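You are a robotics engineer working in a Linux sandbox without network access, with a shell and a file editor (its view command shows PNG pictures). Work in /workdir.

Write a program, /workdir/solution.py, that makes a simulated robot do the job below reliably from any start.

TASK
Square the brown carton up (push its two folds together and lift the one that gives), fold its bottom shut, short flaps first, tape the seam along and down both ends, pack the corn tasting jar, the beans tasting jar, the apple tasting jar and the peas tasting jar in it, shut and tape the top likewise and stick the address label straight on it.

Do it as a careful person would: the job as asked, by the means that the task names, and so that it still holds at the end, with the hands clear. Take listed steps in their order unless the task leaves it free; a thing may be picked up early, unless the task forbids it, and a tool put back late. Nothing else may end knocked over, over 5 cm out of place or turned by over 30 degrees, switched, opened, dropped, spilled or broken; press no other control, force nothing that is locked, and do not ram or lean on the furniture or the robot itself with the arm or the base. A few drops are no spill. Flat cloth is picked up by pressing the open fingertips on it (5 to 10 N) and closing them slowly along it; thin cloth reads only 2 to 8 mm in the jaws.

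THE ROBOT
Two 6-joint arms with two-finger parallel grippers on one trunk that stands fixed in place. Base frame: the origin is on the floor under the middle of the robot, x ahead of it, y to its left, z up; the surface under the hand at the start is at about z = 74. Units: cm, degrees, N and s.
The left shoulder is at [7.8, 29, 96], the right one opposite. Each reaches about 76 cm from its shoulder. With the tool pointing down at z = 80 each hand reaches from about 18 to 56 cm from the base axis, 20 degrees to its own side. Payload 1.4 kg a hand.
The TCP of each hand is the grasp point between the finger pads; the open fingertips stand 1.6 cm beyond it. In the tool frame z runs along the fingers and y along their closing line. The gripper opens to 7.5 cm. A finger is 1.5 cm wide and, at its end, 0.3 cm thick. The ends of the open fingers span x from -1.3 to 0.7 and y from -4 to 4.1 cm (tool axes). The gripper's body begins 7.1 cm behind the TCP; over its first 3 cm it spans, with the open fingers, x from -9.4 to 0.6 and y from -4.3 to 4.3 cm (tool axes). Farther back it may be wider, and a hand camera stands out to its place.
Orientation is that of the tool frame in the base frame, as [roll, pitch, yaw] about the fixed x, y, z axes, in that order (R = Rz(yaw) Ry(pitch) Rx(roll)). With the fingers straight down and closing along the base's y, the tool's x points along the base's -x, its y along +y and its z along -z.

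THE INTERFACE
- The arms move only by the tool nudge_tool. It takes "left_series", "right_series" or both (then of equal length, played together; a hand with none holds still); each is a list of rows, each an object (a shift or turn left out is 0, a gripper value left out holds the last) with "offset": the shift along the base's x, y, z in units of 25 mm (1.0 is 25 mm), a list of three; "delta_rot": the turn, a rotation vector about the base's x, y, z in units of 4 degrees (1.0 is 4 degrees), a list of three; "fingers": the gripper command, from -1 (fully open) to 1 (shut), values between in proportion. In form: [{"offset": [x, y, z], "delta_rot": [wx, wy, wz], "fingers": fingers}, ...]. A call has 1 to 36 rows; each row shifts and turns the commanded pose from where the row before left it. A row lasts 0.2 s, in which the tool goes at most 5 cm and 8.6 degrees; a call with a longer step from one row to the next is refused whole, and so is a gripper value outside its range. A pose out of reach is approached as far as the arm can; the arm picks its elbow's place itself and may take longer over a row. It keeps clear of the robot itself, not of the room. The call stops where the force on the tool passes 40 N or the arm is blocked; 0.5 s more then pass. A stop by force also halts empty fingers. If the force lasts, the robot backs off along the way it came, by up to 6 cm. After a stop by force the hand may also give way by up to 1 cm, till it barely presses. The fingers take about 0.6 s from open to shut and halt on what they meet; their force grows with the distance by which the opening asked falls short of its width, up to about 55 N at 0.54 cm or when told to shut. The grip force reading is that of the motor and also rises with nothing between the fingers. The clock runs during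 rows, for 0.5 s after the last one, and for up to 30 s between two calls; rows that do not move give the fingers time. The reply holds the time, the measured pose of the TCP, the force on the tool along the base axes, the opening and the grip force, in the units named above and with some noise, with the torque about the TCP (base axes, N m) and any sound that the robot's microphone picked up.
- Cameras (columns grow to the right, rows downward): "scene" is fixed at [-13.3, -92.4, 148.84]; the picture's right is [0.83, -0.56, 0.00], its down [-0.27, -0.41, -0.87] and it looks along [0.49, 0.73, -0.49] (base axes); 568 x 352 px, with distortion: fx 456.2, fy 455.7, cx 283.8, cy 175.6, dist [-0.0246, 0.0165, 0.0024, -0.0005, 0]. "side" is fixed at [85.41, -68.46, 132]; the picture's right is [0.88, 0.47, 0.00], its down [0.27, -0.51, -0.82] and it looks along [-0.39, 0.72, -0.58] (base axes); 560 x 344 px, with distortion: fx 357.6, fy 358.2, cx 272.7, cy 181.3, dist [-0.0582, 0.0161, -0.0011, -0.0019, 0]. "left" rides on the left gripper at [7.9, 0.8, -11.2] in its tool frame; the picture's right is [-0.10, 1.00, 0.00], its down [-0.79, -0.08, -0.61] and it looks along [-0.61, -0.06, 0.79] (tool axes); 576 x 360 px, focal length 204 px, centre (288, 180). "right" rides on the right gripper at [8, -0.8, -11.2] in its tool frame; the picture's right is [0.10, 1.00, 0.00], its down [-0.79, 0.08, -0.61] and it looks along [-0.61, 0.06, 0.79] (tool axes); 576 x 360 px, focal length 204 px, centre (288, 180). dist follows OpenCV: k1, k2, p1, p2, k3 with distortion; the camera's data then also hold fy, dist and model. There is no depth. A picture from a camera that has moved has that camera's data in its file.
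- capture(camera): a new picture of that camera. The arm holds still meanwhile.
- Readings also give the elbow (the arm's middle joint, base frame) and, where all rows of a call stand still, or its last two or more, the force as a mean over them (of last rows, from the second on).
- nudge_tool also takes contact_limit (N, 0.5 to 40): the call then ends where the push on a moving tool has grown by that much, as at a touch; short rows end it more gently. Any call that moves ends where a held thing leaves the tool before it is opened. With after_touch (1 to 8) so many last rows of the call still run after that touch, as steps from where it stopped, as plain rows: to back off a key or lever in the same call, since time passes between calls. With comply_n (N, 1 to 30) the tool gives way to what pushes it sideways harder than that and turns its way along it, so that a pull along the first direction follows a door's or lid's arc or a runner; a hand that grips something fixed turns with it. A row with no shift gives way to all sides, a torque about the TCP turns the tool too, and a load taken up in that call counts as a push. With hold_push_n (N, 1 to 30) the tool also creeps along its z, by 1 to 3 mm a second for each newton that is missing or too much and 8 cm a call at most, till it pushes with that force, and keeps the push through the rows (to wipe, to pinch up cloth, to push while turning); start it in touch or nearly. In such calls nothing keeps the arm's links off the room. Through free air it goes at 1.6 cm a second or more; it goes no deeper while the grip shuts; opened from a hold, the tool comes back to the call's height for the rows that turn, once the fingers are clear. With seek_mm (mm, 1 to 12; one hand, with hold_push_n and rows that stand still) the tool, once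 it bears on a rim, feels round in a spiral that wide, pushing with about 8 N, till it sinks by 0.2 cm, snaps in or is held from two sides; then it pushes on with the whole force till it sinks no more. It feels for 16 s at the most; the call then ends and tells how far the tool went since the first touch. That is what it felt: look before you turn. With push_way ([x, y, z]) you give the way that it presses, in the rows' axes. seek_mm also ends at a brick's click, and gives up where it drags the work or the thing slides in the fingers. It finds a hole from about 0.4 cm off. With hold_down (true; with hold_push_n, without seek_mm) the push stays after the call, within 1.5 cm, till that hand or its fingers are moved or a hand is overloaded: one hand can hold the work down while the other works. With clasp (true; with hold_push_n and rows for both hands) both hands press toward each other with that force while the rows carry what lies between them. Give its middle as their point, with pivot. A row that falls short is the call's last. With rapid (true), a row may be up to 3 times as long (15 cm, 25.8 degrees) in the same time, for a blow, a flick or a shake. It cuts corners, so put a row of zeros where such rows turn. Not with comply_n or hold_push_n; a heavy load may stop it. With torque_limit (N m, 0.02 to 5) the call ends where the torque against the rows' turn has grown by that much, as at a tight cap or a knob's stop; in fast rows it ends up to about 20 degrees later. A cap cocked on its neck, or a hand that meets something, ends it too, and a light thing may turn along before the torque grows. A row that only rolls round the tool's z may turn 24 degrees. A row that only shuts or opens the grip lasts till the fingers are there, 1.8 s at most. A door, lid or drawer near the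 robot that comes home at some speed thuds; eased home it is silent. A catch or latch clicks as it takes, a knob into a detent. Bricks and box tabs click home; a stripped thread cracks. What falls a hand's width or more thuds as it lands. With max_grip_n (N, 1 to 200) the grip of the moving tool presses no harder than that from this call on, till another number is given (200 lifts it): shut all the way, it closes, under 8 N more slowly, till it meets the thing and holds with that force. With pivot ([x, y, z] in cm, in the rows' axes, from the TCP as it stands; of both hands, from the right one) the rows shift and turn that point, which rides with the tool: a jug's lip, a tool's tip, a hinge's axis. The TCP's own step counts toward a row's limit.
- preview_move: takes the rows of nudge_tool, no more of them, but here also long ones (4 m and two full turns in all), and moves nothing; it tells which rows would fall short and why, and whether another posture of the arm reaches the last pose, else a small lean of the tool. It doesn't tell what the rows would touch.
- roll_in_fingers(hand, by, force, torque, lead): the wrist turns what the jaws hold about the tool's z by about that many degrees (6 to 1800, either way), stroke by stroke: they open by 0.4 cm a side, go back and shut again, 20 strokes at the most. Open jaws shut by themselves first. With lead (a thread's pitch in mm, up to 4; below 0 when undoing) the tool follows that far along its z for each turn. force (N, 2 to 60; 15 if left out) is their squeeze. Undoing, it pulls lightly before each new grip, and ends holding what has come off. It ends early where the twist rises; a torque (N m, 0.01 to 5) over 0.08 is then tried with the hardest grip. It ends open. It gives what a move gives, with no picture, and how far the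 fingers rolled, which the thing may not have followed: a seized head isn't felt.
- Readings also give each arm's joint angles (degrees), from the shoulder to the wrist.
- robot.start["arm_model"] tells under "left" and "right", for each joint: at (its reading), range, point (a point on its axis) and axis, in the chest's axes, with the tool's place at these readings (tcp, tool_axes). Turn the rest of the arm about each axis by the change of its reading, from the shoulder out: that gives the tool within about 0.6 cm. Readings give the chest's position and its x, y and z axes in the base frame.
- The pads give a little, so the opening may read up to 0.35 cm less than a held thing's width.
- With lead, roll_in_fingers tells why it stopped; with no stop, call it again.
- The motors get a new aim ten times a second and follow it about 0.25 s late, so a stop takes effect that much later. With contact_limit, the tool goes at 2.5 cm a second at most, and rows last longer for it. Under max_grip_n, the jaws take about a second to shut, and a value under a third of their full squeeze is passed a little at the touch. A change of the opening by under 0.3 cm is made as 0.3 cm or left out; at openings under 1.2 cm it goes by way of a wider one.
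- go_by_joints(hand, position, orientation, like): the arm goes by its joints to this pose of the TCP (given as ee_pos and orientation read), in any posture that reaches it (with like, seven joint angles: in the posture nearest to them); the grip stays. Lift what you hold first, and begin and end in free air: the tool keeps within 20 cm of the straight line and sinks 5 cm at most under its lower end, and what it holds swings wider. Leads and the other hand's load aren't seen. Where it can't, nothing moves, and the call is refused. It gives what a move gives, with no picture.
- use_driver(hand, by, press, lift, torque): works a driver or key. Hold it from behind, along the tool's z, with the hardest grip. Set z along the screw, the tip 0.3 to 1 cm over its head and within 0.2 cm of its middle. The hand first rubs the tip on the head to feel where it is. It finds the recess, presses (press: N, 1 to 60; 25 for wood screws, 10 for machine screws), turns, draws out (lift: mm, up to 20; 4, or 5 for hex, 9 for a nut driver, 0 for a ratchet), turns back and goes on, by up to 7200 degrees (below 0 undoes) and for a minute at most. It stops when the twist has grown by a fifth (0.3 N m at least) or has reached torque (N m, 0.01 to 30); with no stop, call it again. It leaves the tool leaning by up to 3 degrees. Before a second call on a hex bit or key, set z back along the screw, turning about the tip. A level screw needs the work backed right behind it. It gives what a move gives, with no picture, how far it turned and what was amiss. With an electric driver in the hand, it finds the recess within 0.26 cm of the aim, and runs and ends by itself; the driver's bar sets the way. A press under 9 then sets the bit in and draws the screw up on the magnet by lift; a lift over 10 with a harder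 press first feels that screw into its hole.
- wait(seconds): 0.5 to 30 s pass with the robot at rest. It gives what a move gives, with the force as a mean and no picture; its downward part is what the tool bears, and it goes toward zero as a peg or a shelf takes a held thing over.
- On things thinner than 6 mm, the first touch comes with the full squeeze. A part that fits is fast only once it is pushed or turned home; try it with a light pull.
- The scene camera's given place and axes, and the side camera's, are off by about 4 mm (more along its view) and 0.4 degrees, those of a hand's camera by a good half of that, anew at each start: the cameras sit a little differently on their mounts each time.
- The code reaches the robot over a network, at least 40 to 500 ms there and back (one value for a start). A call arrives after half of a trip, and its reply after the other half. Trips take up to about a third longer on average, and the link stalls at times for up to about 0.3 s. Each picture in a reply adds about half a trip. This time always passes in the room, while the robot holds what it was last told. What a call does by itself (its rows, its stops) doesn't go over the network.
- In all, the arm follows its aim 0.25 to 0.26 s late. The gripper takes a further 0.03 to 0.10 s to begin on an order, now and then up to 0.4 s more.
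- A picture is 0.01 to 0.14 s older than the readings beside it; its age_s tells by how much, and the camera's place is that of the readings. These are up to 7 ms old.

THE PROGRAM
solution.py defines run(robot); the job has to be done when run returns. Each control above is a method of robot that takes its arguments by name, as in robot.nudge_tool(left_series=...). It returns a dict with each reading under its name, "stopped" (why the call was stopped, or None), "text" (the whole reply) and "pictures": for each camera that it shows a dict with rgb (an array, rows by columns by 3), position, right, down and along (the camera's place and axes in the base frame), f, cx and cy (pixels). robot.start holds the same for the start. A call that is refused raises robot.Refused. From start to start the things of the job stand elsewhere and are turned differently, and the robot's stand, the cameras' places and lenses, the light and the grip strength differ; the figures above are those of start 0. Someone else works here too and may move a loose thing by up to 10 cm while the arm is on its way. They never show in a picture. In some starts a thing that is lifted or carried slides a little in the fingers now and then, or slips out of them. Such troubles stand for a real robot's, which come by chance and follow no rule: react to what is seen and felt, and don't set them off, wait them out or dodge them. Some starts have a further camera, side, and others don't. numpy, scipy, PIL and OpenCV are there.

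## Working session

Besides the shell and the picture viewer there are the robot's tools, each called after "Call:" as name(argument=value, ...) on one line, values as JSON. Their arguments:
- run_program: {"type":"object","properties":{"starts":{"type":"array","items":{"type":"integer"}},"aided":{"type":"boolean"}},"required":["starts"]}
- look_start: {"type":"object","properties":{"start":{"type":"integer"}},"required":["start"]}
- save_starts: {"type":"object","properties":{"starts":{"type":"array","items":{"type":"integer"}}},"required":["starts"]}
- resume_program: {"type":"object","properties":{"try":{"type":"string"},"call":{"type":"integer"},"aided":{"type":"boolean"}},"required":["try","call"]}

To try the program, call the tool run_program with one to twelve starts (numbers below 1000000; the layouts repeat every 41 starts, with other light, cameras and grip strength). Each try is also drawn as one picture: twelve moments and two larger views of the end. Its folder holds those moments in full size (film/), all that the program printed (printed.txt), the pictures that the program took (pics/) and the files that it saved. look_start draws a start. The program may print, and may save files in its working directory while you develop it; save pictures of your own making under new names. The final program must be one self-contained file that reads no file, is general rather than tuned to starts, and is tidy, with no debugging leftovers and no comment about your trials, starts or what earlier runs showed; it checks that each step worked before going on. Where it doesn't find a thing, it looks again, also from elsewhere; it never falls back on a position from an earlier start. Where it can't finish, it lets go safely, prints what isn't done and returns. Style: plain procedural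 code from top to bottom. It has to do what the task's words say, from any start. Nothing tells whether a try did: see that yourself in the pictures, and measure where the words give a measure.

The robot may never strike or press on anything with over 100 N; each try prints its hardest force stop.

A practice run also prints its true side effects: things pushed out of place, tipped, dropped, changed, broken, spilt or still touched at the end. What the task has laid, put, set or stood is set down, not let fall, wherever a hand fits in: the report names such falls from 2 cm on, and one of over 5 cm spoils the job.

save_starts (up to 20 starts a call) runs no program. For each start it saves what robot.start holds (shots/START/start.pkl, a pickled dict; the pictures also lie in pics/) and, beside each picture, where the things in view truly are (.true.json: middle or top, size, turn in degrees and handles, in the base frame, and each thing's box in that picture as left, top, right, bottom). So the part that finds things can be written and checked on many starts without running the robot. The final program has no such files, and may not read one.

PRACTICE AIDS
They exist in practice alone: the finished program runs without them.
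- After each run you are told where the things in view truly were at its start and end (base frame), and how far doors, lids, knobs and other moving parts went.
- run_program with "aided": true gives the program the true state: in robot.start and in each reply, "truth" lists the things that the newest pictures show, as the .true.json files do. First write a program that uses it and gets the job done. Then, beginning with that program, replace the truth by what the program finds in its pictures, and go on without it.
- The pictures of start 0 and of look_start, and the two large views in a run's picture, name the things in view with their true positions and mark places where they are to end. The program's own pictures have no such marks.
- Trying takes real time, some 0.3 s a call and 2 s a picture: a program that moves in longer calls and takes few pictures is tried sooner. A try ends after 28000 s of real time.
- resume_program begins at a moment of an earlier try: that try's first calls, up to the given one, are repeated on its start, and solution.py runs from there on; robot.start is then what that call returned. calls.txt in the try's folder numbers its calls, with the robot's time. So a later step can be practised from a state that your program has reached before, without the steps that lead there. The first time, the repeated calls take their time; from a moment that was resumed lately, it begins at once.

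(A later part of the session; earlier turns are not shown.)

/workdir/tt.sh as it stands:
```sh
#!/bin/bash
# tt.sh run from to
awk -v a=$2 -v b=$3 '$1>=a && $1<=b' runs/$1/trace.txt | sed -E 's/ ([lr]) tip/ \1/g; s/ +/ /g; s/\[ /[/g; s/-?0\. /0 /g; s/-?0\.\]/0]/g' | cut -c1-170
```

Call:
run_program(starts=[221,222,223,225,227,228,229,230,231], aided=true)

```text
start 221: the program ran to its end; ended at 1115 s after 704 calls; force stops 0; side effects: none; picture: runs/145_start221/film.png
truly, at the start (base frame, cm): corn tasting jar middle [39.2, 13.9, 77.9], turned 63.0 degrees; brown carton inside top [37.4, -9.3, 81.1], turned -132.0 degrees; beans tasting jar middle [43.2, 22.0, 77.9], turned 63.0 degrees; apple tasting jar middle [31.5, 17.8, 77.9], turned 63.0 degrees; peas tasting jar middle [35.5, 25.8, 77.9], turned 63.0 degrees; address label middle [55.2, 8.6, 81.5], turned -78.0 degrees; brown carton front bottom flap middle [34.3, -6.6, 74.2], turned to 0.0 degrees (shut 90.0, open 0.0); brown carton left bottom flap middle [36.5, -4.8, 74.8], turned to 0.0 degrees (shut 90.0, open 0.0); brown carton back bottom flap middle [25.4, -16.7, 75.0], turned to 0.0 degrees (shut 90.0, open 0.0); brown carton right bottom flap middle [23.8, -19.0, 74.4], turned to -0.0 degrees (shut 90.0, open 0.0); brown carton left wall middle [42.2, -9.8, 74.8], turned to 2.0 degrees (shut 90.0, open 0.0); brown carton back wall middle [31.4, -22.0, 75.0], turned to 178.0 degrees (shut 90.0, open 0.0); brown carton right wall middle [29.5, -24.1, 74.4], turned to 2.0 degrees (shut 90.0, open 0.0); tasting jar board middle [37.4, 19.9, 74.4], turned 63.0 degrees; brown carton left top flap middle [47.9, -14.9, 74.8], turned to 0.0 degrees (shut 90.0, open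 0.0); brown carton front top flap middle [46.3, -17.2, 74.2], turned to 0.0 degrees (shut 90.0, open 0.0)
truly, at the end (base frame, cm): brown carton middle [47.1, -14.5, 78.7], turned -164.0 degrees; beans tasting jar middle [40.6, -6.3, 77.8], turned -109.0 degrees; address label middle [55.2, 8.6, 81.5], turned -78.0 degrees; brown carton right top flap middle [39.2, -9.5, 82.9], turned to 90.0 degrees (shut 90.0, open 0.0); brown carton back top flap middle [44.3, -4.5, 83.3], turned to 90.3 degrees (shut 90.0, open 0.0); brown carton front top flap middle [46.2, -11.2, 83.3], turned to 90.3 degrees (shut 90.0, open 0.0); brown carton right wall middle [35.9, -10.4, 78.7], turned to 89.9 degrees (shut 90.0, open 0.0); brown carton back wall middle [43.4, -1.2, 78.7], turned to 90.1 degrees (shut 90.0, open 0.0); brown carton left top flap middle [51.2, -6.2, 82.9], turned to 90.0 degrees (shut 90.0, open 0.0); label feeder middle [58.4, 9.3, 77.7], turned -78.0 degrees; tasting jar board middle [37.4, 19.9, 74.4], turned 63.0 degrees; carton leaflet middle [74.4, -24.6, 87.3], turned -97.0 degrees; red tape gun middle [38.3, -44.5, 76.9], turned -15.0 degrees; black hose plug middle [58.5, 28.2, 75.6], turned -42.0 degrees
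truly, parts that move: brown carton front bottom flap turns from 90 (shut) to 0 (open) degrees: 0 at the start, -0.3 to 90.4 on the way, 90 at the end; brown carton left bottom flap turns from 90 (shut) to 0 (open) degrees: 0 at the start, 0 to 107.1 on the way, 89.7 at the end; brown carton back bottom flap turns from 90 (shut) to 0 (open) degrees: 0 at the start, -21.6 to 90.4 on the way, 90 at the end; brown carton right bottom flap turns from 90 (shut) to 0 (open) degrees: -0 at the start, -0 to 100.1 on the way, 89.7 at the end; brown carton left wall turns from 90 (shut) to 0 (open) degrees: 2 at the start, 2 to 135 on the way, 89.9 at the end; brown carton back wall turns from 90 (shut) to 0 (open) degrees: 178 at the start, 45 to 178 on the way, 90.1 at the end; brown carton right wall turns from 90 (shut) to 0 (open) degrees: 2 at the start, 2 to 135 on the way, 89.9 at the end; brown carton left top flap turns from 90 (shut) to 0 (open) degrees: 0 at the start, 0 to 105.6 on the way, 90 at the end
FAILED labelled n699 RuntimeError('the label is not gripped') stick_label:2305 fetch_label:2288

start 222: the program ran to its end; ended at 1269 s after 662 calls; force stops 0; side effects: none; picture: runs/145_start222/film.png
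truly, at the start (base frame, cm): brown carton middle [39.2, -23.5, 74.2], turned -74.0 degrees; corn tasting jar middle [37.9, 12.9, 77.9], turned 86.0 degrees; brown carton inside top [35.4, -24.6, 81.1], turned -74.0 degrees; beans tasting jar middle [38.5, 21.9, 77.9], turned 86.0 degrees; apple tasting jar middle [29.4, 13.5, 77.9], turned 86.0 degrees; peas tasting jar middle [29.9, 22.5, 77.9], turned 86.0 degrees; address label middle [51.6, 8.3, 81.5], turned -75.0 degrees; tasting jar board middle [33.9, 17.7, 74.4], turned 86.0 degrees; brown carton left wall middle [38.4, -20.9, 74.8], turned to 2.0 degrees (shut 90.0, open 0.0); brown carton left bottom flap middle [31.1, -22.9, 74.8], turned to 0.0 degrees (shut 90.0, open 0.0); brown carton front bottom flap middle [31.5, -25.7, 74.2], turned to 0.0 degrees (shut 90.0, open 0.0); brown carton left top flap middle [45.8, -18.8, 74.8], turned to 0.0 degrees (shut 90.0, open 0.0); brown carton front top flap middle [46.9, -21.4, 74.2], turned to 0.0 degrees (shut 90.0, open 0.0); label feeder middle [54.7, 9.2, 77.7], turned -75.0 degrees; black hose plug middle [53.5, 23.2, 75.6], turned -38.0 degrees; black hose plug middle [53.6, 27.0, 75.6], turned 35.0 degrees
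truly, at the end (base frame, cm): brown carton middle [46.8, -16.4, 78.7], turned -168.0 degrees; address label middle [44.7, -6.3, 83.5], turned -79.0 degrees; brown carton right top flap middle [39.3, -10.9, 82.9], turned to 90.0 degrees (shut 90.0, open 0.0); brown carton front top flap middle [46.1, -13.0, 83.3], turned to 90.2 degrees (shut 90.0, open 0.0); brown carton back top flap middle [44.6, -6.2, 83.3], turned to 90.3 degrees (shut 90.0, open 0.0); brown carton left top flap middle [51.5, -8.3, 82.9], turned to 90.0 degrees (shut 90.0, open 0.0); brown carton right wall middle [35.9, -11.6, 78.7], turned to 89.8 degrees (shut 90.0, open 0.0); brown carton back wall middle [43.9, -2.8, 78.7], turned to 90.2 degrees (shut 90.0, open 0.0); brown carton left wall middle [54.9, -7.6, 78.7], turned to 89.8 degrees (shut 90.0, open 0.0); tasting jar board middle [33.9, 17.7, 74.4], turned 86.0 degrees; label feeder middle [54.7, 9.2, 77.7], turned -75.0 degrees; black hose plug middle [53.6, 27.0, 75.6], turned 35.0 degrees; yellow hose plug middle [53.7, 30.8, 75.6], turned -15.0 degrees; black hose plug middle [53.5, 23.2, 75.6], turned -38.0 degrees; yellow hose plug middle [53.8, 34.6, 75.6], turned 12.0 degrees; carton leaflet middle [72.9, -23.5, 87.3], turned -90.0 degrees
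truly, parts that move: brown carton left wall turns from 90 (shut) to 0 (open) degrees: 2 at the start, 2 to 135 on the way, 89.8 at the end; brown carton left bottom flap turns from 90 (shut) to 0 (open) degrees: 0 at the start, 0 to 105.9 on the way, 89.7 at the end; brown carton front bottom flap turns from 90 (shut) to 0 (open) degrees: 0 at the start, 0 to 90.4 on the way, 90 at the end; brown carton left top flap turns from 90 (shut) to 0 (open) degrees: 0 at the start, 0 to 105.7 on the way, 90 at the end; brown carton front top flap turns from 90 (shut) to 0 (open) degrees: 0 at the start, -15.2 to 90.4 on the way, 90.2 at the end; brown carton back bottom flap turns from 90 (shut) to 0 (open) degrees: 0 at the start, -20 to 90.4 on the way, 90 at the end; brown carton right bottom flap turns from 90 (shut) to 0 (open) degrees: -0 at the start, -0 to 98.1 on the way, 89.7 at the end; brown carton back wall turns from 90 (shut) to 0 (open) degrees: 178 at the start, 45 to 178 on the way, 90.2 at the end
done

start 223: the program ran to its end; ended at 1240 s after 640 calls; force stops 0; side effects: none; picture: runs/145_start223/film.png
truly, at the start (base frame, cm): brown carton middle [37.6, -17.5, 74.2], turned -101.0 degrees; corn tasting jar middle [42.1, 17.2, 77.9], turned -180.0 degrees; brown carton inside top [33.8, -16.7, 81.1], turned -101.0 degrees; beans tasting jar middle [33.1, 17.1, 77.9], turned -180.0 degrees; apple tasting jar middle [42.1, 8.6, 77.9], turned -180.0 degrees; peas tasting jar middle [33.1, 8.5, 77.9], turned -180.0 degrees; address label middle [53.3, 8.3, 81.5], turned -100.0 degrees; brown carton left bottom flap middle [30.7, -13.3, 74.8], turned to 0.0 degrees (shut 90.0, open 0.0); brown carton left wall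 middle [38.2, -14.8, 74.8], turned to 2.0 degrees (shut 90.0, open 0.0); brown carton front bottom flap middle [29.8, -15.9, 74.2], turned to 0.0 degrees (shut 90.0, open 0.0); tasting jar board middle [37.6, 12.8, 74.4], turned -180.0 degrees; brown carton left top flap middle [45.7, -16.3, 74.8], turned to 0.0 degrees (shut 90.0, open 0.0); brown carton front top flap middle [45.5, -19.1, 74.2], turned to 0.0 degrees (shut 90.0, open 0.0); brown carton back bottom flap middle [27.1, -29.2, 75.0], turned to 0.0 degrees (shut 90.0, open 0.0); brown carton back wall middle [35.0, -30.7, 75.0], turned to 178.0 degrees (shut 90.0, open 0.0); black hose plug middle [56.9, 22.6, 75.6], turned -38.0 degrees
truly, at the end (base frame, cm): brown carton middle [47.6, -16.9, 78.7], turned -170.0 degrees; address label middle [46.6, -6.5, 83.5], turned -80.0 degrees; brown carton right top flap middle [40.2, -11.2, 82.9], turned to 89.9 degrees (shut 90.0, open 0.0); brown carton front top flap middle [47.0, -13.5, 83.3], turned to 90.2 degrees (shut 90.0, open 0.0); brown carton back top flap middle [45.8, -6.7, 83.3], turned to 90.3 degrees (shut 90.0, open 0.0); brown carton left top flap middle [52.5, -9.0, 82.9], turned to 89.9 degrees (shut 90.0, open 0.0); brown carton right wall middle [36.9, -11.8, 78.7], turned to 89.9 degrees (shut 90.0, open 0.0); brown carton back wall middle [45.2, -3.3, 78.7], turned to 90.1 degrees (shut 90.0, open 0.0); brown carton left wall middle [55.9, -8.4, 78.7], turned to 89.9 degrees (shut 90.0, open 0.0); tasting jar board middle [37.6, 12.8, 74.4], turned -180.0 degrees; label feeder middle [56.5, 7.7, 77.7], turned -100.0 degrees; black hose plug middle [57.0, 26.4, 75.6], turned 35.0 degrees; yellow hose plug middle [57.1, 30.2, 75.6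], turned -15.0 degrees; black hose plug middle [56.9, 22.6, 75.6], turned -38.0 degrees; yellow hose plug middle [57.2, 34.0, 75.6], turned 12.0 degrees; carton leaflet middle [77.3, -31.4, 87.3], turned -83.0 degrees
truly, parts that move: brown carton left bottom flap turns from 90 (shut) to 0 (open) degrees: 0 at the start, 0 to 103.4 on the way, 89.7 at the end; brown carton left wall turns from 90 (shut) to 0 (open) degrees: 2 at the start, 2 to 135 on the way, 89.9 at the end; brown carton front bottom flap turns from 90 (shut) to 0 (open) degrees: 0 at the start, -1.5 to 90.4 on the way, 90 at the end; brown carton left top flap turns from 90 (shut) to 0 (open) degrees: 0 at the start, 0 to 105.7 on the way, 89.9 at the end; brown carton front top flap turns from 90 (shut) to 0 (open) degrees: 0 at the start, -3.5 to 90.4 on the way, 90.2 at the end; brown carton back bottom flap turns from 90 (shut) to 0 (open) degrees: 0 at the start, -22.5 to 90.4 on the way, 90 at the end; brown carton back wall turns from 90 (shut) to 0 (open) degrees: 178 at the start, 45 to 178 on the way, 90.1 at the end; brown carton right wall turns from 90 (shut) to 0 (open) degrees: 2 at the start, 2 to 135 on the way, 89.9 at the end
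done

start 225: the program ran to its end; ended at 1226 s after 745 calls; force stops 0; side effects: none; picture: runs/145_start225/film.png
truly, at the start (base frame, cm): brown carton middle [48.2, -19.7, 74.2], turned -60.0 degrees; corn tasting jar middle [46.1, 13.4, 77.9], turned -99.0 degrees; brown carton inside top [44.8, -21.6, 81.1], turned -60.0 degrees; beans tasting jar middle [44.7, 4.5, 77.9], turned -99.0 degrees; apple tasting jar middle [54.6, 12.1, 77.9], turned -99.0 degrees; peas tasting jar middle [53.2, 3.2, 77.9], turned -99.0 degrees; address label middle [64.9, 4.7, 81.5], turned -81.0 degrees; brown carton left bottom flap middle [40.2, -21.0, 74.8], turned to 0.0 degrees (shut 90.0, open 0.0); brown carton front bottom flap middle [41.2, -23.6, 74.2], turned to 0.0 degrees (shut 90.0, open 0.0); brown carton left wall middle [46.8, -17.3, 74.8], turned to 2.0 degrees (shut 90.0, open 0.0); brown carton left top flap middle [53.5, -13.5, 74.8], turned to 0.0 degrees (shut 90.0, open 0.0); brown carton front top flap middle [55.2, -15.7, 74.2], turned to 0.0 degrees (shut 90.0, open 0.0); brown carton back bottom flap middle [47.9, -35.4, 75.0], turned to 0.0 degrees (shut 90.0, open 0.0); tasting jar board middle [49.6, 8.3, 74.4], turned -99.0 degrees; brown carton back wall middle [54.9, -31.4, 75.0], turned to 178.0 degrees (shut 90.0, open 0.0); brown carton back top flap middle [61.8, -27.5, 75.0], turned to 0.0 degrees (shut 90.0, open 0.0)
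truly, at the end (base frame, cm): brown carton middle [48.5, -20.0, 78.7], turned -173.0 degrees; address label middle [47.3, -9.7, 83.5], turned -84.0 degrees; brown carton right top flap middle [41.4, -13.9, 82.9], turned to 90.0 degrees (shut 90.0, open 0.0); brown carton front top flap middle [48.1, -16.6, 83.3], turned to 90.3 degrees (shut 90.0, open 0.0); brown carton back top flap middle [47.2, -9.7, 83.3], turned to 90.3 degrees (shut 90.0, open 0.0); brown carton left top flap middle [53.8, -12.3, 82.9], turned to 90.0 degrees (shut 90.0, open 0.0); brown carton right wall middle [38.0, -14.3, 78.7], turned to 89.9 degrees (shut 90.0, open 0.0); brown carton back wall middle [46.7, -6.2, 78.7], turned to 90.1 degrees (shut 90.0, open 0.0); brown carton left wall middle [57.2, -11.9, 78.7], turned to 89.9 degrees (shut 90.0, open 0.0); tasting jar board middle [49.6, 8.3, 74.4], turned -99.0 degrees; label feeder middle [68.2, 5.2, 77.7], turned -81.0 degrees; black hose plug middle [68.1, 25.3, 75.6], turned 34.0 degrees; yellow hose plug middle [68.2, 29.1, 75.6], turned -16.0 degrees; black hose plug middle [67.9, 21.5, 75.6], turned -39.0 degrees; yellow hose plug middle [68.4, 32.9, 75.6], turned 11.0 degrees
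truly, parts that move: brown carton left bottom flap turns from 90 (shut) to 0 (open) degrees: 0 at the start, 0 to 107.7 on the way, 89.7 at the end; brown carton front bottom flap turns from 90 (shut) to 0 (open) degrees: 0 at the start, -0.9 to 90.4 on the way, 90 at the end; brown carton left wall turns from 90 (shut) to 0 (open) degrees: 2 at the start, 2 to 135 on the way, 89.9 at the end; brown carton left top flap turns from 90 (shut) to 0 (open) degrees: 0 at the start, 0 to 105.7 on the way, 90 at the end; brown carton front top flap turns from 90 (shut) to 0 (open) degrees: 0 at the start, -8 to 90.4 on the way, 90.3 at the end; brown carton back bottom flap turns from 90 (shut) to 0 (open) degrees: 0 at the start, -19.6 to 90.4 on the way, 90 at the end; brown carton back wall turns from 90 (shut) to 0 (open) degrees: 178 at the start, 45 to 178 on the way, 90.1 at the end; brown carton back top flap turns from 90 (shut) to 0 (open) degrees: 0 at the start, -0.4 to 90.4 on the way, 90.3 at the end
done

start 227: the program ran to its end; ended at 1350 s after 680 calls; force stops 0; side effects: none; picture: runs/145_start227/film.png
truly, at the start (base frame, cm): brown carton middle [45.0, -7.7, 74.2], turned -80.0 degrees; corn tasting jar middle [29.9, 19.3, 77.9], turned -94.0 degrees; brown carton inside top [41.1, -8.4, 81.1], turned -80.0 degrees; beans tasting jar middle [29.3, 10.3, 77.9], turned -94.0 degrees; apple tasting jar middle [38.4, 18.8, 77.9], turned -94.0 degrees; peas tasting jar middle [37.9, 9.8, 77.9], turned -94.0 degrees; address label middle [47.7, 14.5, 81.5], turned -87.0 degrees; brown carton left bottom flap middle [37.0, -6.3, 74.8], turned to 0.0 degrees (shut 90.0, open 0.0); brown carton front bottom flap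 middle [37.1, -9.1, 74.2], turned to 0.0 degrees (shut 90.0, open 0.0); tasting jar board middle [33.9, 14.6, 74.4], turned -94.0 degrees; brown carton left wall middle [44.5, -5.0, 74.8], turned to 2.0 degrees (shut 90.0, open 0.0); brown carton back bottom flap middle [39.4, -22.4, 75.0], turned to 0.0 degrees (shut 90.0, open 0.0); label feeder middle [51.0, 14.7, 77.7], turned -87.0 degrees; brown carton right bottom flap middle [40.3, -25.0, 74.4], turned to -0.0 degrees (shut 90.0, open 0.0); brown carton back wall middle [47.3, -21.0, 75.0], turned to 178.0 degrees (shut 90.0, open 0.0); brown carton left top flap middle [52.0, -3.7, 74.8], turned to 0.0 degrees (shut 90.0, open 0.0)
truly, at the end (base frame, cm): brown carton middle [47.1, -14.8, 78.7], turned -164.0 degrees; address label middle [44.9, -4.8, 83.5], turned -75.0 degrees; brown carton right top flap middle [39.2, -9.8, 82.9], turned to 89.9 degrees (shut 90.0, open 0.0); brown carton front top flap middle [46.2, -11.5, 83.3], turned to 90.2 degrees (shut 90.0, open 0.0); brown carton back top flap middle [44.3, -4.8, 83.3], turned to 90.3 degrees (shut 90.0, open 0.0); brown carton left top flap middle [51.3, -6.4, 82.9], turned to 89.9 degrees (shut 90.0, open 0.0); brown carton right wall middle [35.9, -10.7, 78.7], turned to 89.8 degrees (shut 90.0, open 0.0); brown carton back wall middle [43.4, -1.4, 78.7], turned to 90.2 degrees (shut 90.0, open 0.0); brown carton left wall middle [54.6, -5.5, 78.7], turned to 89.8 degrees (shut 90.0, open 0.0); tasting jar board middle [33.9, 14.6, 74.4], turned -94.0 degrees; label feeder middle [51.0, 14.7, 77.7], turned -87.0 degrees; black hose plug middle [57.1, 30.0, 75.6], turned -40.0 degrees; black hose plug middle [57.3, 33.8, 75.6], turned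 32.0 degrees; yellow hose plug middle [57.6, 37.5, 75.6], turned -17.0 degrees; yellow hose plug middle [57.8, 41.3, 75.6], turned 9.0 degrees; carton leaflet middle [78.8, -11.5, 87.3], turned -97.0 degrees
truly, parts that move: brown carton left bottom flap turns from 90 (shut) to 0 (open) degrees: 0 at the start, 0 to 109.6 on the way, 89.7 at the end; brown carton front bottom flap turns from 90 (shut) to 0 (open) degrees: 0 at the start, -0.3 to 90.4 on the way, 90 at the end; brown carton left wall turns from 90 (shut) to 0 (open) degrees: 2 at the start, 2 to 135 on the way, 89.8 at the end; brown carton back bottom flap turns from 90 (shut) to 0 (open) degrees: 0 at the start, -19.7 to 90.4 on the way, 90 at the end; brown carton right bottom flap turns from 90 (shut) to 0 (open) degrees: -0 at the start, -0 to 99.2 on the way, 89.7 at the end; brown carton back wall turns from 90 (shut) to 0 (open) degrees: 178 at the start, 45 to 178 on the way, 90.2 at the end; brown carton left top flap turns from 90 (shut) to 0 (open) degrees: 0 at the start, 0 to 105.6 on the way, 89.9 at the end; brown carton right wall turns from 90 (shut) to 0 (open) degrees: 2 at the start, 2 to 135 on the way, 89.8 at the end
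done

start 228: the program ran to its end; ended at 1174 s after 656 calls; force stops 0; side effects: none; picture: runs/145_start228/film.png
truly, at the start (base frame, cm): brown carton middle [45.6, -16.5, 74.2], turned -77.0 degrees; corn tasting jar middle [34.9, 21.3, 77.9], turned -83.0 degrees; brown carton inside top [41.8, -17.4, 81.1], turned -77.0 degrees; beans tasting jar middle [36.0, 12.4, 77.9], turned -83.0 degrees; apple tasting jar middle [43.5, 22.3, 77.9], turned -83.0 degrees; peas tasting jar middle [44.5, 13.4, 77.9], turned -83.0 degrees; address label middle [55.9, 11.5, 81.5], turned -114.0 degrees; brown carton left bottom flap middle [37.6, -15.5, 74.8], turned to 0.0 degrees (shut 90.0, open 0.0); brown carton front bottom flap middle [37.8, -18.3, 74.2], turned to 0.0 degrees (shut 90.0, open 0.0); brown carton left wall middle [45.0, -13.8, 74.8], turned to 2.0 degrees (shut 90.0, open 0.0); tasting jar board middle [39.7, 17.4, 74.4], turned -83.0 degrees; brown carton back bottom flap middle [40.9, -31.4, 75.0], turned to 0.0 degrees (shut 90.0, open 0.0); brown carton left top flap middle [52.4, -12.1, 74.8], turned to 0.0 degrees (shut 90.0, open 0.0); brown carton front top flap middle [53.4, -14.7, 74.2], turned to 0.0 degrees (shut 90.0, open 0.0); brown carton back wall middle [48.7, -29.6, 75.0], turned to 178.0 degrees (shut 90.0, open 0.0); label feeder middle [58.9, 10.2, 77.7], turned -114.0 degrees
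truly, at the end (base frame, cm): brown carton middle [45.9, -14.8, 78.7], turned -166.0 degrees; address label middle [43.3, -4.6, 83.5], turned -74.0 degrees; brown carton right top flap middle [38.1, -9.6, 82.9], turned to 90.0 degrees (shut 90.0, open 0.0); brown carton front top flap middle [45.0, -11.4, 83.3], turned to 90.3 degrees (shut 90.0, open 0.0); brown carton back top flap middle [43.3, -4.7, 83.3], turned to 90.3 degrees (shut 90.0, open 0.0); brown carton right wall middle [34.7, -10.4, 78.7], turned to 89.8 degrees (shut 90.0, open 0.0); brown carton back wall middle [42.4, -1.3, 78.7], turned to 90.2 degrees (shut 90.0, open 0.0); brown carton left wall middle [53.5, -5.7, 78.7], turned to 89.8 degrees (shut 90.0, open 0.0); tasting jar board middle [39.7, 17.4, 74.4], turned -83.0 degrees; label feeder middle [58.9, 10.2, 77.7], turned -114.0 degrees; black hose plug middle [59.4, 25.5, 75.6], turned -42.0 degrees; black hose plug middle [59.8, 29.3, 75.6], turned 31.0 degrees; yellow hose plug middle [60.1, 33.1, 75.6], turned -19.0 degrees; yellow hose plug middle [60.5, 36.9, 75.6], turned 8.0 degrees; carton leaflet middle [79.5, -22.8, 87.3], turned -106.0 degrees; black hose middle [70.0, 26.5, 75.3]
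truly, parts that move: brown carton left bottom flap turns from 90 (shut) to 0 (open) degrees: 0 at the start, 0 to 106.4 on the way, 89.7 at the end; brown carton front bottom flap turns from 90 (shut) to 0 (open) degrees: 0 at the start, -0.1 to 90.4 on the way, 90 at the end; brown carton left wall turns from 90 (shut) to 0 (open) degrees: 2 at the start, 2 to 135 on the way, 89.8 at the end; brown carton back bottom flap turns from 90 (shut) to 0 (open) degrees: 0 at the start, -19.2 to 90.4 on the way, 90 at the end; brown carton left top flap turns from 90 (shut) to 0 (open) degrees: 0 at the start, 0 to 105.7 on the way, 90 at the end; brown carton front top flap turns from 90 (shut) to 0 (open) degrees: 0 at the start, -2.2 to 90.4 on the way, 90.3 at the end; brown carton back wall turns from 90 (shut) to 0 (open) degrees: 178 at the start, 45 to 178 on the way, 90.2 at the end; brown carton back top flap turns from 90 (shut) to 0 (open) degrees: 0 at the start, -1.4 to 90.4 on the way, 90.3 at the end
done

start 229: the program ran to its end; ended at 850 s after 448 calls; force stops 0; side effects: none; picture: runs/145_start229/film.png
truly, at the start (base frame, cm): brown carton middle [44.7, -12.2, 74.2], turned -49.0 degrees; corn tasting jar middle [44.8, 17.5, 77.9], turned -175.0 degrees; brown carton inside top [41.7, -14.8, 81.1], turned -49.0 degrees; beans tasting jar middle [35.9, 16.8, 77.9], turned -175.0 degrees; apple tasting jar middle [45.5, 8.9, 77.9], turned -175.0 degrees; peas tasting jar middle [36.6, 8.2, 77.9], turned -175.0 degrees; address label middle [57.3, 14.5, 81.5], turned -74.0 degrees; brown carton left bottom flap middle [37.1, -15.1, 74.8], turned to 0.0 degrees (shut 90.0, open 0.0); brown carton left wall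 middle [42.9, -10.1, 74.8], turned to 2.0 degrees (shut 90.0, open 0.0); tasting jar board middle [40.7, 12.8, 74.4], turned -175.0 degrees; brown carton front bottom flap middle [38.6, -17.4, 74.2], turned to 0.0 degrees (shut 90.0, open 0.0); brown carton left top flap middle [48.6, -5.1, 74.8], turned to 0.0 degrees (shut 90.0, open 0.0); brown carton front top flap middle [50.7, -6.9, 74.2], turned to 0.0 degrees (shut 90.0, open 0.0); brown carton back bottom flap middle [47.5, -27.6, 75.0], turned to 0.0 degrees (shut 90.0, open 0.0); brown carton back wall middle [53.5, -22.3, 75.0], turned to 178.0 degrees (shut 90.0, open 0.0); brown carton right bottom flap middle [49.6, -29.4, 74.4], turned to -0.0 degrees (shut 90.0, open 0.0)
truly, at the end (base frame, cm): brown carton middle [39.0, -23.9, 78.7], turned 157.0 degrees; corn tasting jar middle [46.5, -15.5, 77.8], turned 13.0 degrees; brown carton inside top [41.7, -17.5, 74.8], turned 157.0 degrees; beans tasting jar middle [39.4, -12.5, 77.8], turned 36.0 degrees; apple tasting jar middle [34.7, -2.9, 77.1], turned -126.0 degrees; peas tasting jar middle [36.6, 8.2, 77.9], turned -175.0 degrees; address label middle [57.3, 14.5, 81.5], turned -74.0 degrees; brown carton back top flap middle [44.3, -11.2, 86.7], turned to 1.5 degrees (shut 90.0, open 0.0); brown carton right top flap middle [32.7, -13.7, 86.4], turned to -1.3 degrees (shut 90.0, open 0.0); brown carton back wall middle [44.4, -11.1, 78.7], turned to 90.2 degrees (shut 90.0, open 0.0); brown carton right wall middle [32.8, -13.7, 78.7], turned to 89.8 degrees (shut 90.0, open 0.0); brown carton front top flap middle [39.0, -23.9, 86.7], turned to -0.8 degrees (shut 90.0, open 0.0); brown carton back bottom flap middle [43.0, -14.3, 74.2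], turned to 90.1 degrees (shut 90.0, open 0.0); brown carton left top flap middle [50.7, -21.3, 86.4], turned to -1.3 degrees (shut 90.0, open 0.0); brown carton front bottom flap middle [40.3, -20.7, 74.2], turned to 90.1 degrees (shut 90.0, open 0.0); brown carton left bottom flap middle [47.4, -19.9, 74.6], turned to 89.8 degrees (shut 90.0, open 0.0)
truly, parts that move: brown carton left bottom flap turns from 90 (shut) to 0 (open) degrees: 0 at the start, 0 to 106.1 on the way, 89.8 at the end; brown carton left wall turns from 90 (shut) to 0 (open) degrees: 2 at the start, 2 to 135 on the way, 89.8 at the end; brown carton front bottom flap turns from 90 (shut) to 0 (open) degrees: 0 at the start, 0 to 90.4 on the way, 90.1 at the end; brown carton left top flap turns from 90 (shut) to 0 (open) degrees: 0 at the start, -9.5 to 0.7 on the way, -1.3 at the end; brown carton front top flap turns from 90 (shut) to 0 (open) degrees: 0 at the start, -1.2 to 1.5 on the way, -0.8 at the end; brown carton back bottom flap turns from 90 (shut) to 0 (open) degrees: 0 at the start, -20.8 to 90.4 on the way, 90.1 at the end; brown carton back wall turns from 90 (shut) to 0 (open) degrees: 178 at the start, 45 to 178 on the way, 90.2 at the end; brown carton right bottom flap turns from 90 (shut) to 0 (open) degrees: -0 at the start, -0 to 101.1 on the way, 89.8 at the end
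FAILED apple n443 RuntimeError('the apple jar is not gripped') pack_jar:2189 take_jar:2113

start 230: the program ran to its end; ended at 1425 s after 688 calls; force stops 0; side effects: none; picture: runs/145_start230/film.png
truly, at the start (base frame, cm): brown carton middle [48.6, -11.1, 74.2], turned -67.0 degrees; corn tasting jar middle [42.7, 20.5, 77.9], turned -169.0 degrees; brown carton inside top [44.9, -12.7, 81.1], turned -67.0 degrees; beans tasting jar middle [33.9, 18.8, 77.9], turned -169.0 degrees; apple tasting jar middle [44.4, 12.1, 77.9], turned -169.0 degrees; peas tasting jar middle [35.6, 10.3, 77.9], turned -169.0 degrees; address label middle [57.6, 15.1, 81.5], turned -68.0 degrees; brown carton left bottom flap middle [40.5, -11.6, 74.8], turned to 0.0 degrees (shut 90.0, open 0.0); brown carton front bottom flap middle [41.2, -14.3, 74.2], turned to 0.0 degrees (shut 90.0, open 0.0); brown carton left wall middle [47.5, -8.6, 74.8], turned to 2.0 degrees (shut 90.0, open 0.0); tasting jar board middle [39.1, 15.4, 74.4], turned -169.0 degrees; brown carton back bottom flap middle [46.6, -26.7, 75.0], turned to 0.0 degrees (shut 90.0, open 0.0); brown carton left top flap middle [54.4, -5.6, 74.8], turned to 0.0 degrees (shut 90.0, open 0.0); brown carton front top flap middle [55.9, -7.9, 74.2], turned to 0.0 degrees (shut 90.0, open 0.0); brown carton back wall middle [53.9, -23.5, 75.0], turned to 178.0 degrees (shut 90.0, open 0.0); brown carton right wall middle [55.0, -26.1, 74.4], turned to 2.0 degrees (shut 90.0, open 0.0)
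truly, at the end (base frame, cm): brown carton middle [46.6, -14.0, 78.7], turned -163.0 degrees; address label middle [43.6, -4.0, 83.5], turned -75.0 degrees; brown carton right top flap middle [38.6, -9.2, 82.9], turned to 90.0 degrees (shut 90.0, open 0.0); brown carton front top flap middle [45.6, -10.7, 83.3], turned to 90.2 degrees (shut 90.0, open 0.0); brown carton back top flap middle [43.5, -4.1, 83.3], turned to 90.3 degrees (shut 90.0, open 0.0); brown carton left top flap middle [50.5, -5.6, 82.9], turned to 90.0 degrees (shut 90.0, open 0.0); brown carton right wall middle [35.3, -10.2, 78.7], turned to 89.9 degrees (shut 90.0, open 0.0); brown carton back wall middle [42.5, -0.8, 78.7], turned to 90.1 degrees (shut 90.0, open 0.0); brown carton left wall middle [53.8, -4.6, 78.7], turned to 89.9 degrees (shut 90.0, open 0.0); tasting jar board middle [39.1, 15.4, 74.4], turned -169.0 degrees; black hose plug middle [57.7, 32.2, 75.6], turned -31.0 degrees; black hose plug middle [57.4, 36.0, 75.6], turned 41.0 degrees; yellow hose plug middle [57.0, 39.8, 75.6], turned -8.0 degrees; label feeder middle [60.7, 16.3, 77.7], turned -68.0 degrees; yellow hose plug middle [56.7, 43.6, 75.6], turned 18.0 degrees; red tape gun middle [52.8, -43.5, 76.9], turned -10.0 degrees
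truly, parts that move: brown carton left bottom flap turns from 90 (shut) to 0 (open) degrees: 0 at the start, 0 to 106.6 on the way, 89.6 at the end; brown carton front bottom flap turns from 90 (shut) to 0 (open) degrees: 0 at the start, 0 to 90.4 on the way, 90 at the end; brown carton left wall turns from 90 (shut) to 0 (open) degrees: 2 at the start, 2 to 135 on the way, 89.9 at the end; brown carton back bottom flap turns from 90 (shut) to 0 (open) degrees: 0 at the start, -21.9 to 90.4 on the way, 90 at the end; brown carton left top flap turns from 90 (shut) to 0 (open) degrees: 0 at the start, -1.5 to 105.7 on the way, 90 at the end; brown carton front top flap turns from 90 (shut) to 0 (open) degrees: 0 at the start, -5.8 to 90.4 on the way, 90.2 at the end; brown carton back wall turns from 90 (shut) to 0 (open) degrees: 178 at the start, 45 to 178 on the way, 90.1 at the end; brown carton right wall turns from 90 (shut) to 0 (open) degrees: 2 at the start, 2 to 135 on the way, 89.9 at the end
done

start 231: the program ran to its end; ended at 1175 s after 676 calls; force stops 0; side effects: none; picture: runs/145_start231/film.png
truly, at the start (base frame, cm): corn tasting jar middle [43.7, 29.7, 77.9], turned -171.0 degrees; brown carton inside top [45.4, -6.0, 81.1], turned -117.0 degrees; beans tasting jar middle [34.9, 28.3, 77.9], turned -171.0 degrees; apple tasting jar middle [45.1, 21.2, 77.9], turned -171.0 degrees; peas tasting jar middle [36.2, 19.8, 77.9], turned -171.0 degrees; address label middle [56.7, 23.0, 81.5], turned -101.0 degrees; brown carton front bottom flap middle [41.8, -4.2, 74.2], turned to 0.0 degrees (shut 90.0, open 0.0); brown carton left bottom flap middle [43.3, -1.9, 74.8], turned to 0.0 degrees (shut 90.0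, open 0.0); brown carton back bottom flap middle [35.7, -16.3, 75.0], turned to 0.0 degrees (shut 90.0, open 0.0); tasting jar board middle [40.0, 24.8, 74.4], turned -171.0 degrees; brown carton left wall middle [50.2, -5.3, 74.8], turned to 2.0 degrees (shut 90.0, open 0.0); brown carton back wall middle [42.9, -19.9, 75.0], turned to 178.0 degrees (shut 90.0, open 0.0); brown carton left top flap middle [57.0, -8.8, 74.8], turned to 0.0 degrees (shut 90.0, open 0.0); brown carton front top flap middle [56.1, -11.4, 74.2], turned to 0.0 degrees (shut 90.0, open 0.0); brown carton back top flap middle [50.0, -23.5, 75.0], turned to 0.0 degrees (shut 90.0, open 0.0); label feeder middle [59.9, 22.3, 77.7], turned -101.0 degrees
truly, at the end (base frame, cm): brown carton middle [47.0, -14.5, 78.7], turned -162.0 degrees; address label middle [44.6, -4.6, 83.5], turned -73.0 degrees; brown carton right top flap middle [39.0, -9.8, 82.9], turned to 89.9 degrees (shut 90.0, open 0.0); brown carton front top flap middle [46.0, -11.2, 83.3], turned to 90.2 degrees (shut 90.0, open 0.0); brown carton back top flap middle [43.9, -4.6, 83.3], turned to 90.3 degrees (shut 90.0, open 0.0); brown carton left top flap middle [50.9, -6.0, 82.9], turned to 89.9 degrees (shut 90.0, open 0.0); brown carton right wall middle [35.7, -10.8, 78.7], turned to 89.8 degrees (shut 90.0, open 0.0); brown carton back wall middle [42.8, -1.3, 78.7], turned to 90.2 degrees (shut 90.0, open 0.0); brown carton left wall middle [54.2, -5.0, 78.7], turned to 89.8 degrees (shut 90.0, open 0.0); tasting jar board middle [40.0, 24.8, 74.4], turned -171.0 degrees; label feeder middle [59.9, 22.3, 77.7], turned -101.0 degrees; black hose plug middle [57.2, 35.6, 75.6], turned -33.0 degrees; black hose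 plug middle [57.0, 39.4, 75.6], turned 39.0 degrees; yellow hose plug middle [56.8, 43.2, 75.6], turned -10.0 degrees; yellow hose plug middle [56.6, 47.0, 75.6], turned 16.0 degrees; red tape gun middle [48.7, -43.2, 76.9], turned -8.0 degrees
truly, parts that move: brown carton front bottom flap turns from 90 (shut) to 0 (open) degrees: 0 at the start, -0.5 to 90.4 on the way, 90 at the end; brown carton left bottom flap turns from 90 (shut) to 0 (open) degrees: 0 at the start, 0 to 106.3 on the way, 89.7 at the end; brown carton back bottom flap turns from 90 (shut) to 0 (open) degrees: 0 at the start, -12.7 to 90.4 on the way, 90 at the end; brown carton left wall turns from 90 (shut) to 0 (open) degrees: 2 at the start, 2 to 135 on the way, 89.8 at the end; brown carton back wall turns from 90 (shut) to 0 (open) degrees: 178 at the start, 45 to 178 on the way, 90.2 at the end; brown carton left top flap turns from 90 (shut) to 0 (open) degrees: 0 at the start, 0 to 105.7 on the way, 89.9 at the end; brown carton front top flap turns from 90 (shut) to 0 (open) degrees: 0 at the start, -3.7 to 90.4 on the way, 90.2 at the end; brown carton back top flap turns from 90 (shut) to 0 (open) degrees: 0 at the start, -1.3 to 90.4 on the way, 90.3 at the end
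done
```

```bash
cd /workdir; sed -n '/== taped2/,$p' runs/145_start221/log.txt | cut -c1-200; ./tt.sh 145_start221 655 700 | grep -v travel | cut -c1-160; echo; sed -n '/== beans/,$p' runs/145_start229/log.txt | cut -c1-200; ./tt.sh 145_start229 395 445 | grep -v travel| cut -c1-160
```

```text
== taped2 n657 t1049
label n671 exp [43.5 -4.9 91.1] 15.4 seen [43.9 -5.1 17.2] 0.23 true [55.2, 8.6, 81.5] 12.0 [81.4, 81.6] 671
label n685 exp [43.5 -4.9 91.1] 15.4 seen [43.5 -4.7 14.3] 0.23 true [55.2, 8.6, 81.5] 12.0 [81.4, 81.6] 685
label n699 exp [43.5 -4.9 91.1] 15.4 seen [43.5 -5.  16.1] 0.27 true [55.2, 8.6, 81.5] 12.0 [81.4, 81.6] 699
FAILED labelled n699 RuntimeError('the label is not gripped') stick_label:2305 fetch_label:2288
== failed n700 t1114
end n704 t1114 est 44.6 -8.1 y15 s90 90 90 90 90 | true d0.6 0.2 0.0 r0 0 0 s89 90 90 90 90
660 settle label 1 [54.5 8.7 11.2] 0.57
662 fetch_label l[50.8 8.3 82. ] d[-0.3 -0.1 0.3] F[-2 1 0] T[0 0 0.1] w4.0
663 set_jaws l[50.7 8.1 81.8] d[-0.4 -0.2 0.1] F[0 0 0] T[0 0 0] w0.0
664 fetch_label l[47.1 7.4 92.9] d[-0.1 -0.2 0.2] F[-1 0 0] T[0 0 0] w0.0
674 settle label 1 [54.4 8.6 11.2] 0.60
676 fetch_label l[50.7 8.1 81.9] d[-0.2 -0.1 0.2] F[-2 1 1] T[0 0 0] w4.0
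677 set_jaws l[50.6 8.1 81.9] d[-0.4 -0.1 0.2] F[0 -1 0] T[0 0 0] w0.0
678 fetch_label l[46.9 7.2 92.7] d[-0.2 -0.2 0 ] F[0 2 0] T[0 0 0] w0.0
688 settle label 1 [54.4 8.6 11.2] 0.59
690 fetch_label l[50.7 8.2 82. ] d[-0.3 0 0.3] F[-2 2 1] T[0 0 0] w4.0
691 set_jaws l[50.7 8.2 82. ] d[-0.3 0 0.3] F[-1 -1 0] T[0 0 0] w0.0
692 fetch_label l[46.9 7.3 92.6] d[-0.2 -0.1 -0.1] F[0 0 0] T[0 0 0] w0.0

== beans n390 t763
FAILED apple n443 RuntimeError('the apple jar is not gripped') pack_jar:2189 take_jar:2113
== failed n444 t847
end n448 t847 est 44.6 -15.7 y3 s90 0 2 -3 -1 | true d-2.9 -1.8 0.0 r0 0 -26 s89 -1 2 -1 -1
395 gets_to l[44.4 9.5 80.6] d[-0.2 0 -0.1] F[0 0 0] T[0 0 0] w7.5
396 gets_to l[44.4 9.4 78.3] d[-0.2 -0.1 0.1] F[0 0 0] T[0 0 0] w7.5
397 settle jar 1 [44.7 9.4 0 ] 0.63
398 set_jaws l[44.4 9.4 78.2] d[-0.1 0 0 ] F[1 0 3] T[-0.1 0 0 ] w5.0
399 take_jar l[44.5 9.5 85.5] d[-0.3 0.1 -0.2] F[1 -1 -1] T[0 0 0] w5.0
401 set_jar_down l[42.5 -0.1 79. ] d[-0.2 0 0.1] F[-1 2 -1] T[0 0 0] w5.0
402 set_jar_down l[42.5 -0.1 77.5] d[-0.2 0 0.1] F[2 -2 7] T[0.2 -0.1 0 ] w5.0
403 set_jaws l[42.4 -0.1 77.3] d[-0.3 0.1 -0.1] F[0 0 1] T[0 0 0] w7.5
404 relay_jar l[42.5 -0.3 84.7] d[-0.3 0 -0.2] F[3 -1 0] T[0 0 0] w7.5
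408 settle jar 1 [42.7 0.8 0 ] 0.20
408 settle jar 1 [33.6 12.3 0 ] 0.20
408 settle jar 1 [34.7 4.3 0 ] 0.29
408 settle jar 1 [38.3 4.4 0 ] 0.23
412 settle jar 3 [43.1 0.3 0 ] 0.15
412 settle jar 3 [47.8 -11.4 0 ] 0.34
412 settle jar 3 [40.6 -12.4 0 ] 0.38
414 settle jar 1 [41.3 -12.2 0 ] 0.19
414 settle jar 1 [37.9 -6.1 0 ] 0.14
414 settle jar 1 [31.4 -15.9 0 ] 0.11
414 settle jar 1 [29.8 -10.4 0 ] 0.15
418 settle jar 3 [39.9 -11.9 0 ] 0.25
418 settle jar 3 [47.9 -11.3 0 ] 0.33
418 settle jar 3 [34.1 -2.5 0 ] 0.30
418 settle jar 3 [39.9 -11.9 0 ] 0.26
420 settle jar 1 [48.4 -11.9 0 ] 0.53
421 settle jar 1 [48.4 -11.9 0 ] 0.57
424 gets_to r[48.8 -14.1 81.2] d[0.5 -2.2 1.3] F[2 3 27] T[-2.2 -0.4 0.2] w7.5
425 take_jar r[47.5 -12.9 84.2] d[-0.9 -1.2 -0.7] F[3 1 0] T[0 0 0] w7.5
428 settle jar 1 [47.7 -12.1 0 ] 0.13
428 settle jar 1 [44.5 -4.9 0 ] 0.14
428 settle jar 1 [38.4 -14.4 0 ] 0.19
428 settle jar 1 [41.9 -17.1 0 ] 0.21
432 settle jar 3 [49.6 -12.1 0 ] 0.16
432 settle jar 3 [45.6 -13.7 0 ] 0.36
432 settle jar 3 [39. -11.2 0 ] 0.39
434 settle jar 1 [39.4 -11.3 0 ] 0.51
436 gets_to r[39.1 -9.3 81.7] d[0 1.8 1.8] F[-6 3 24] T[-0.1 -1.6 0.1] w7.5
437 take_jar r[38.9 -10.8 85.1] d[-0.3 0.2 0.2] F[0 1 0] T[0 0 0] w7.5
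439 settle jar 1 [39.2 -11.7 0 ] 0.52
440 settle jar 1 [39.4 -12.1 0 ] 0.52
442 gets_to r[39.3 -10.3 81.8] d[0.2 1.5 1.9] F[-6 2 25] T[-0.2 -1.5 0 ] w7.5
443 take_jar r[39. -11.7 85. ] d[-0.3 0.1 0.1] F[2 1 0] T[0 0 0] w7.5
```

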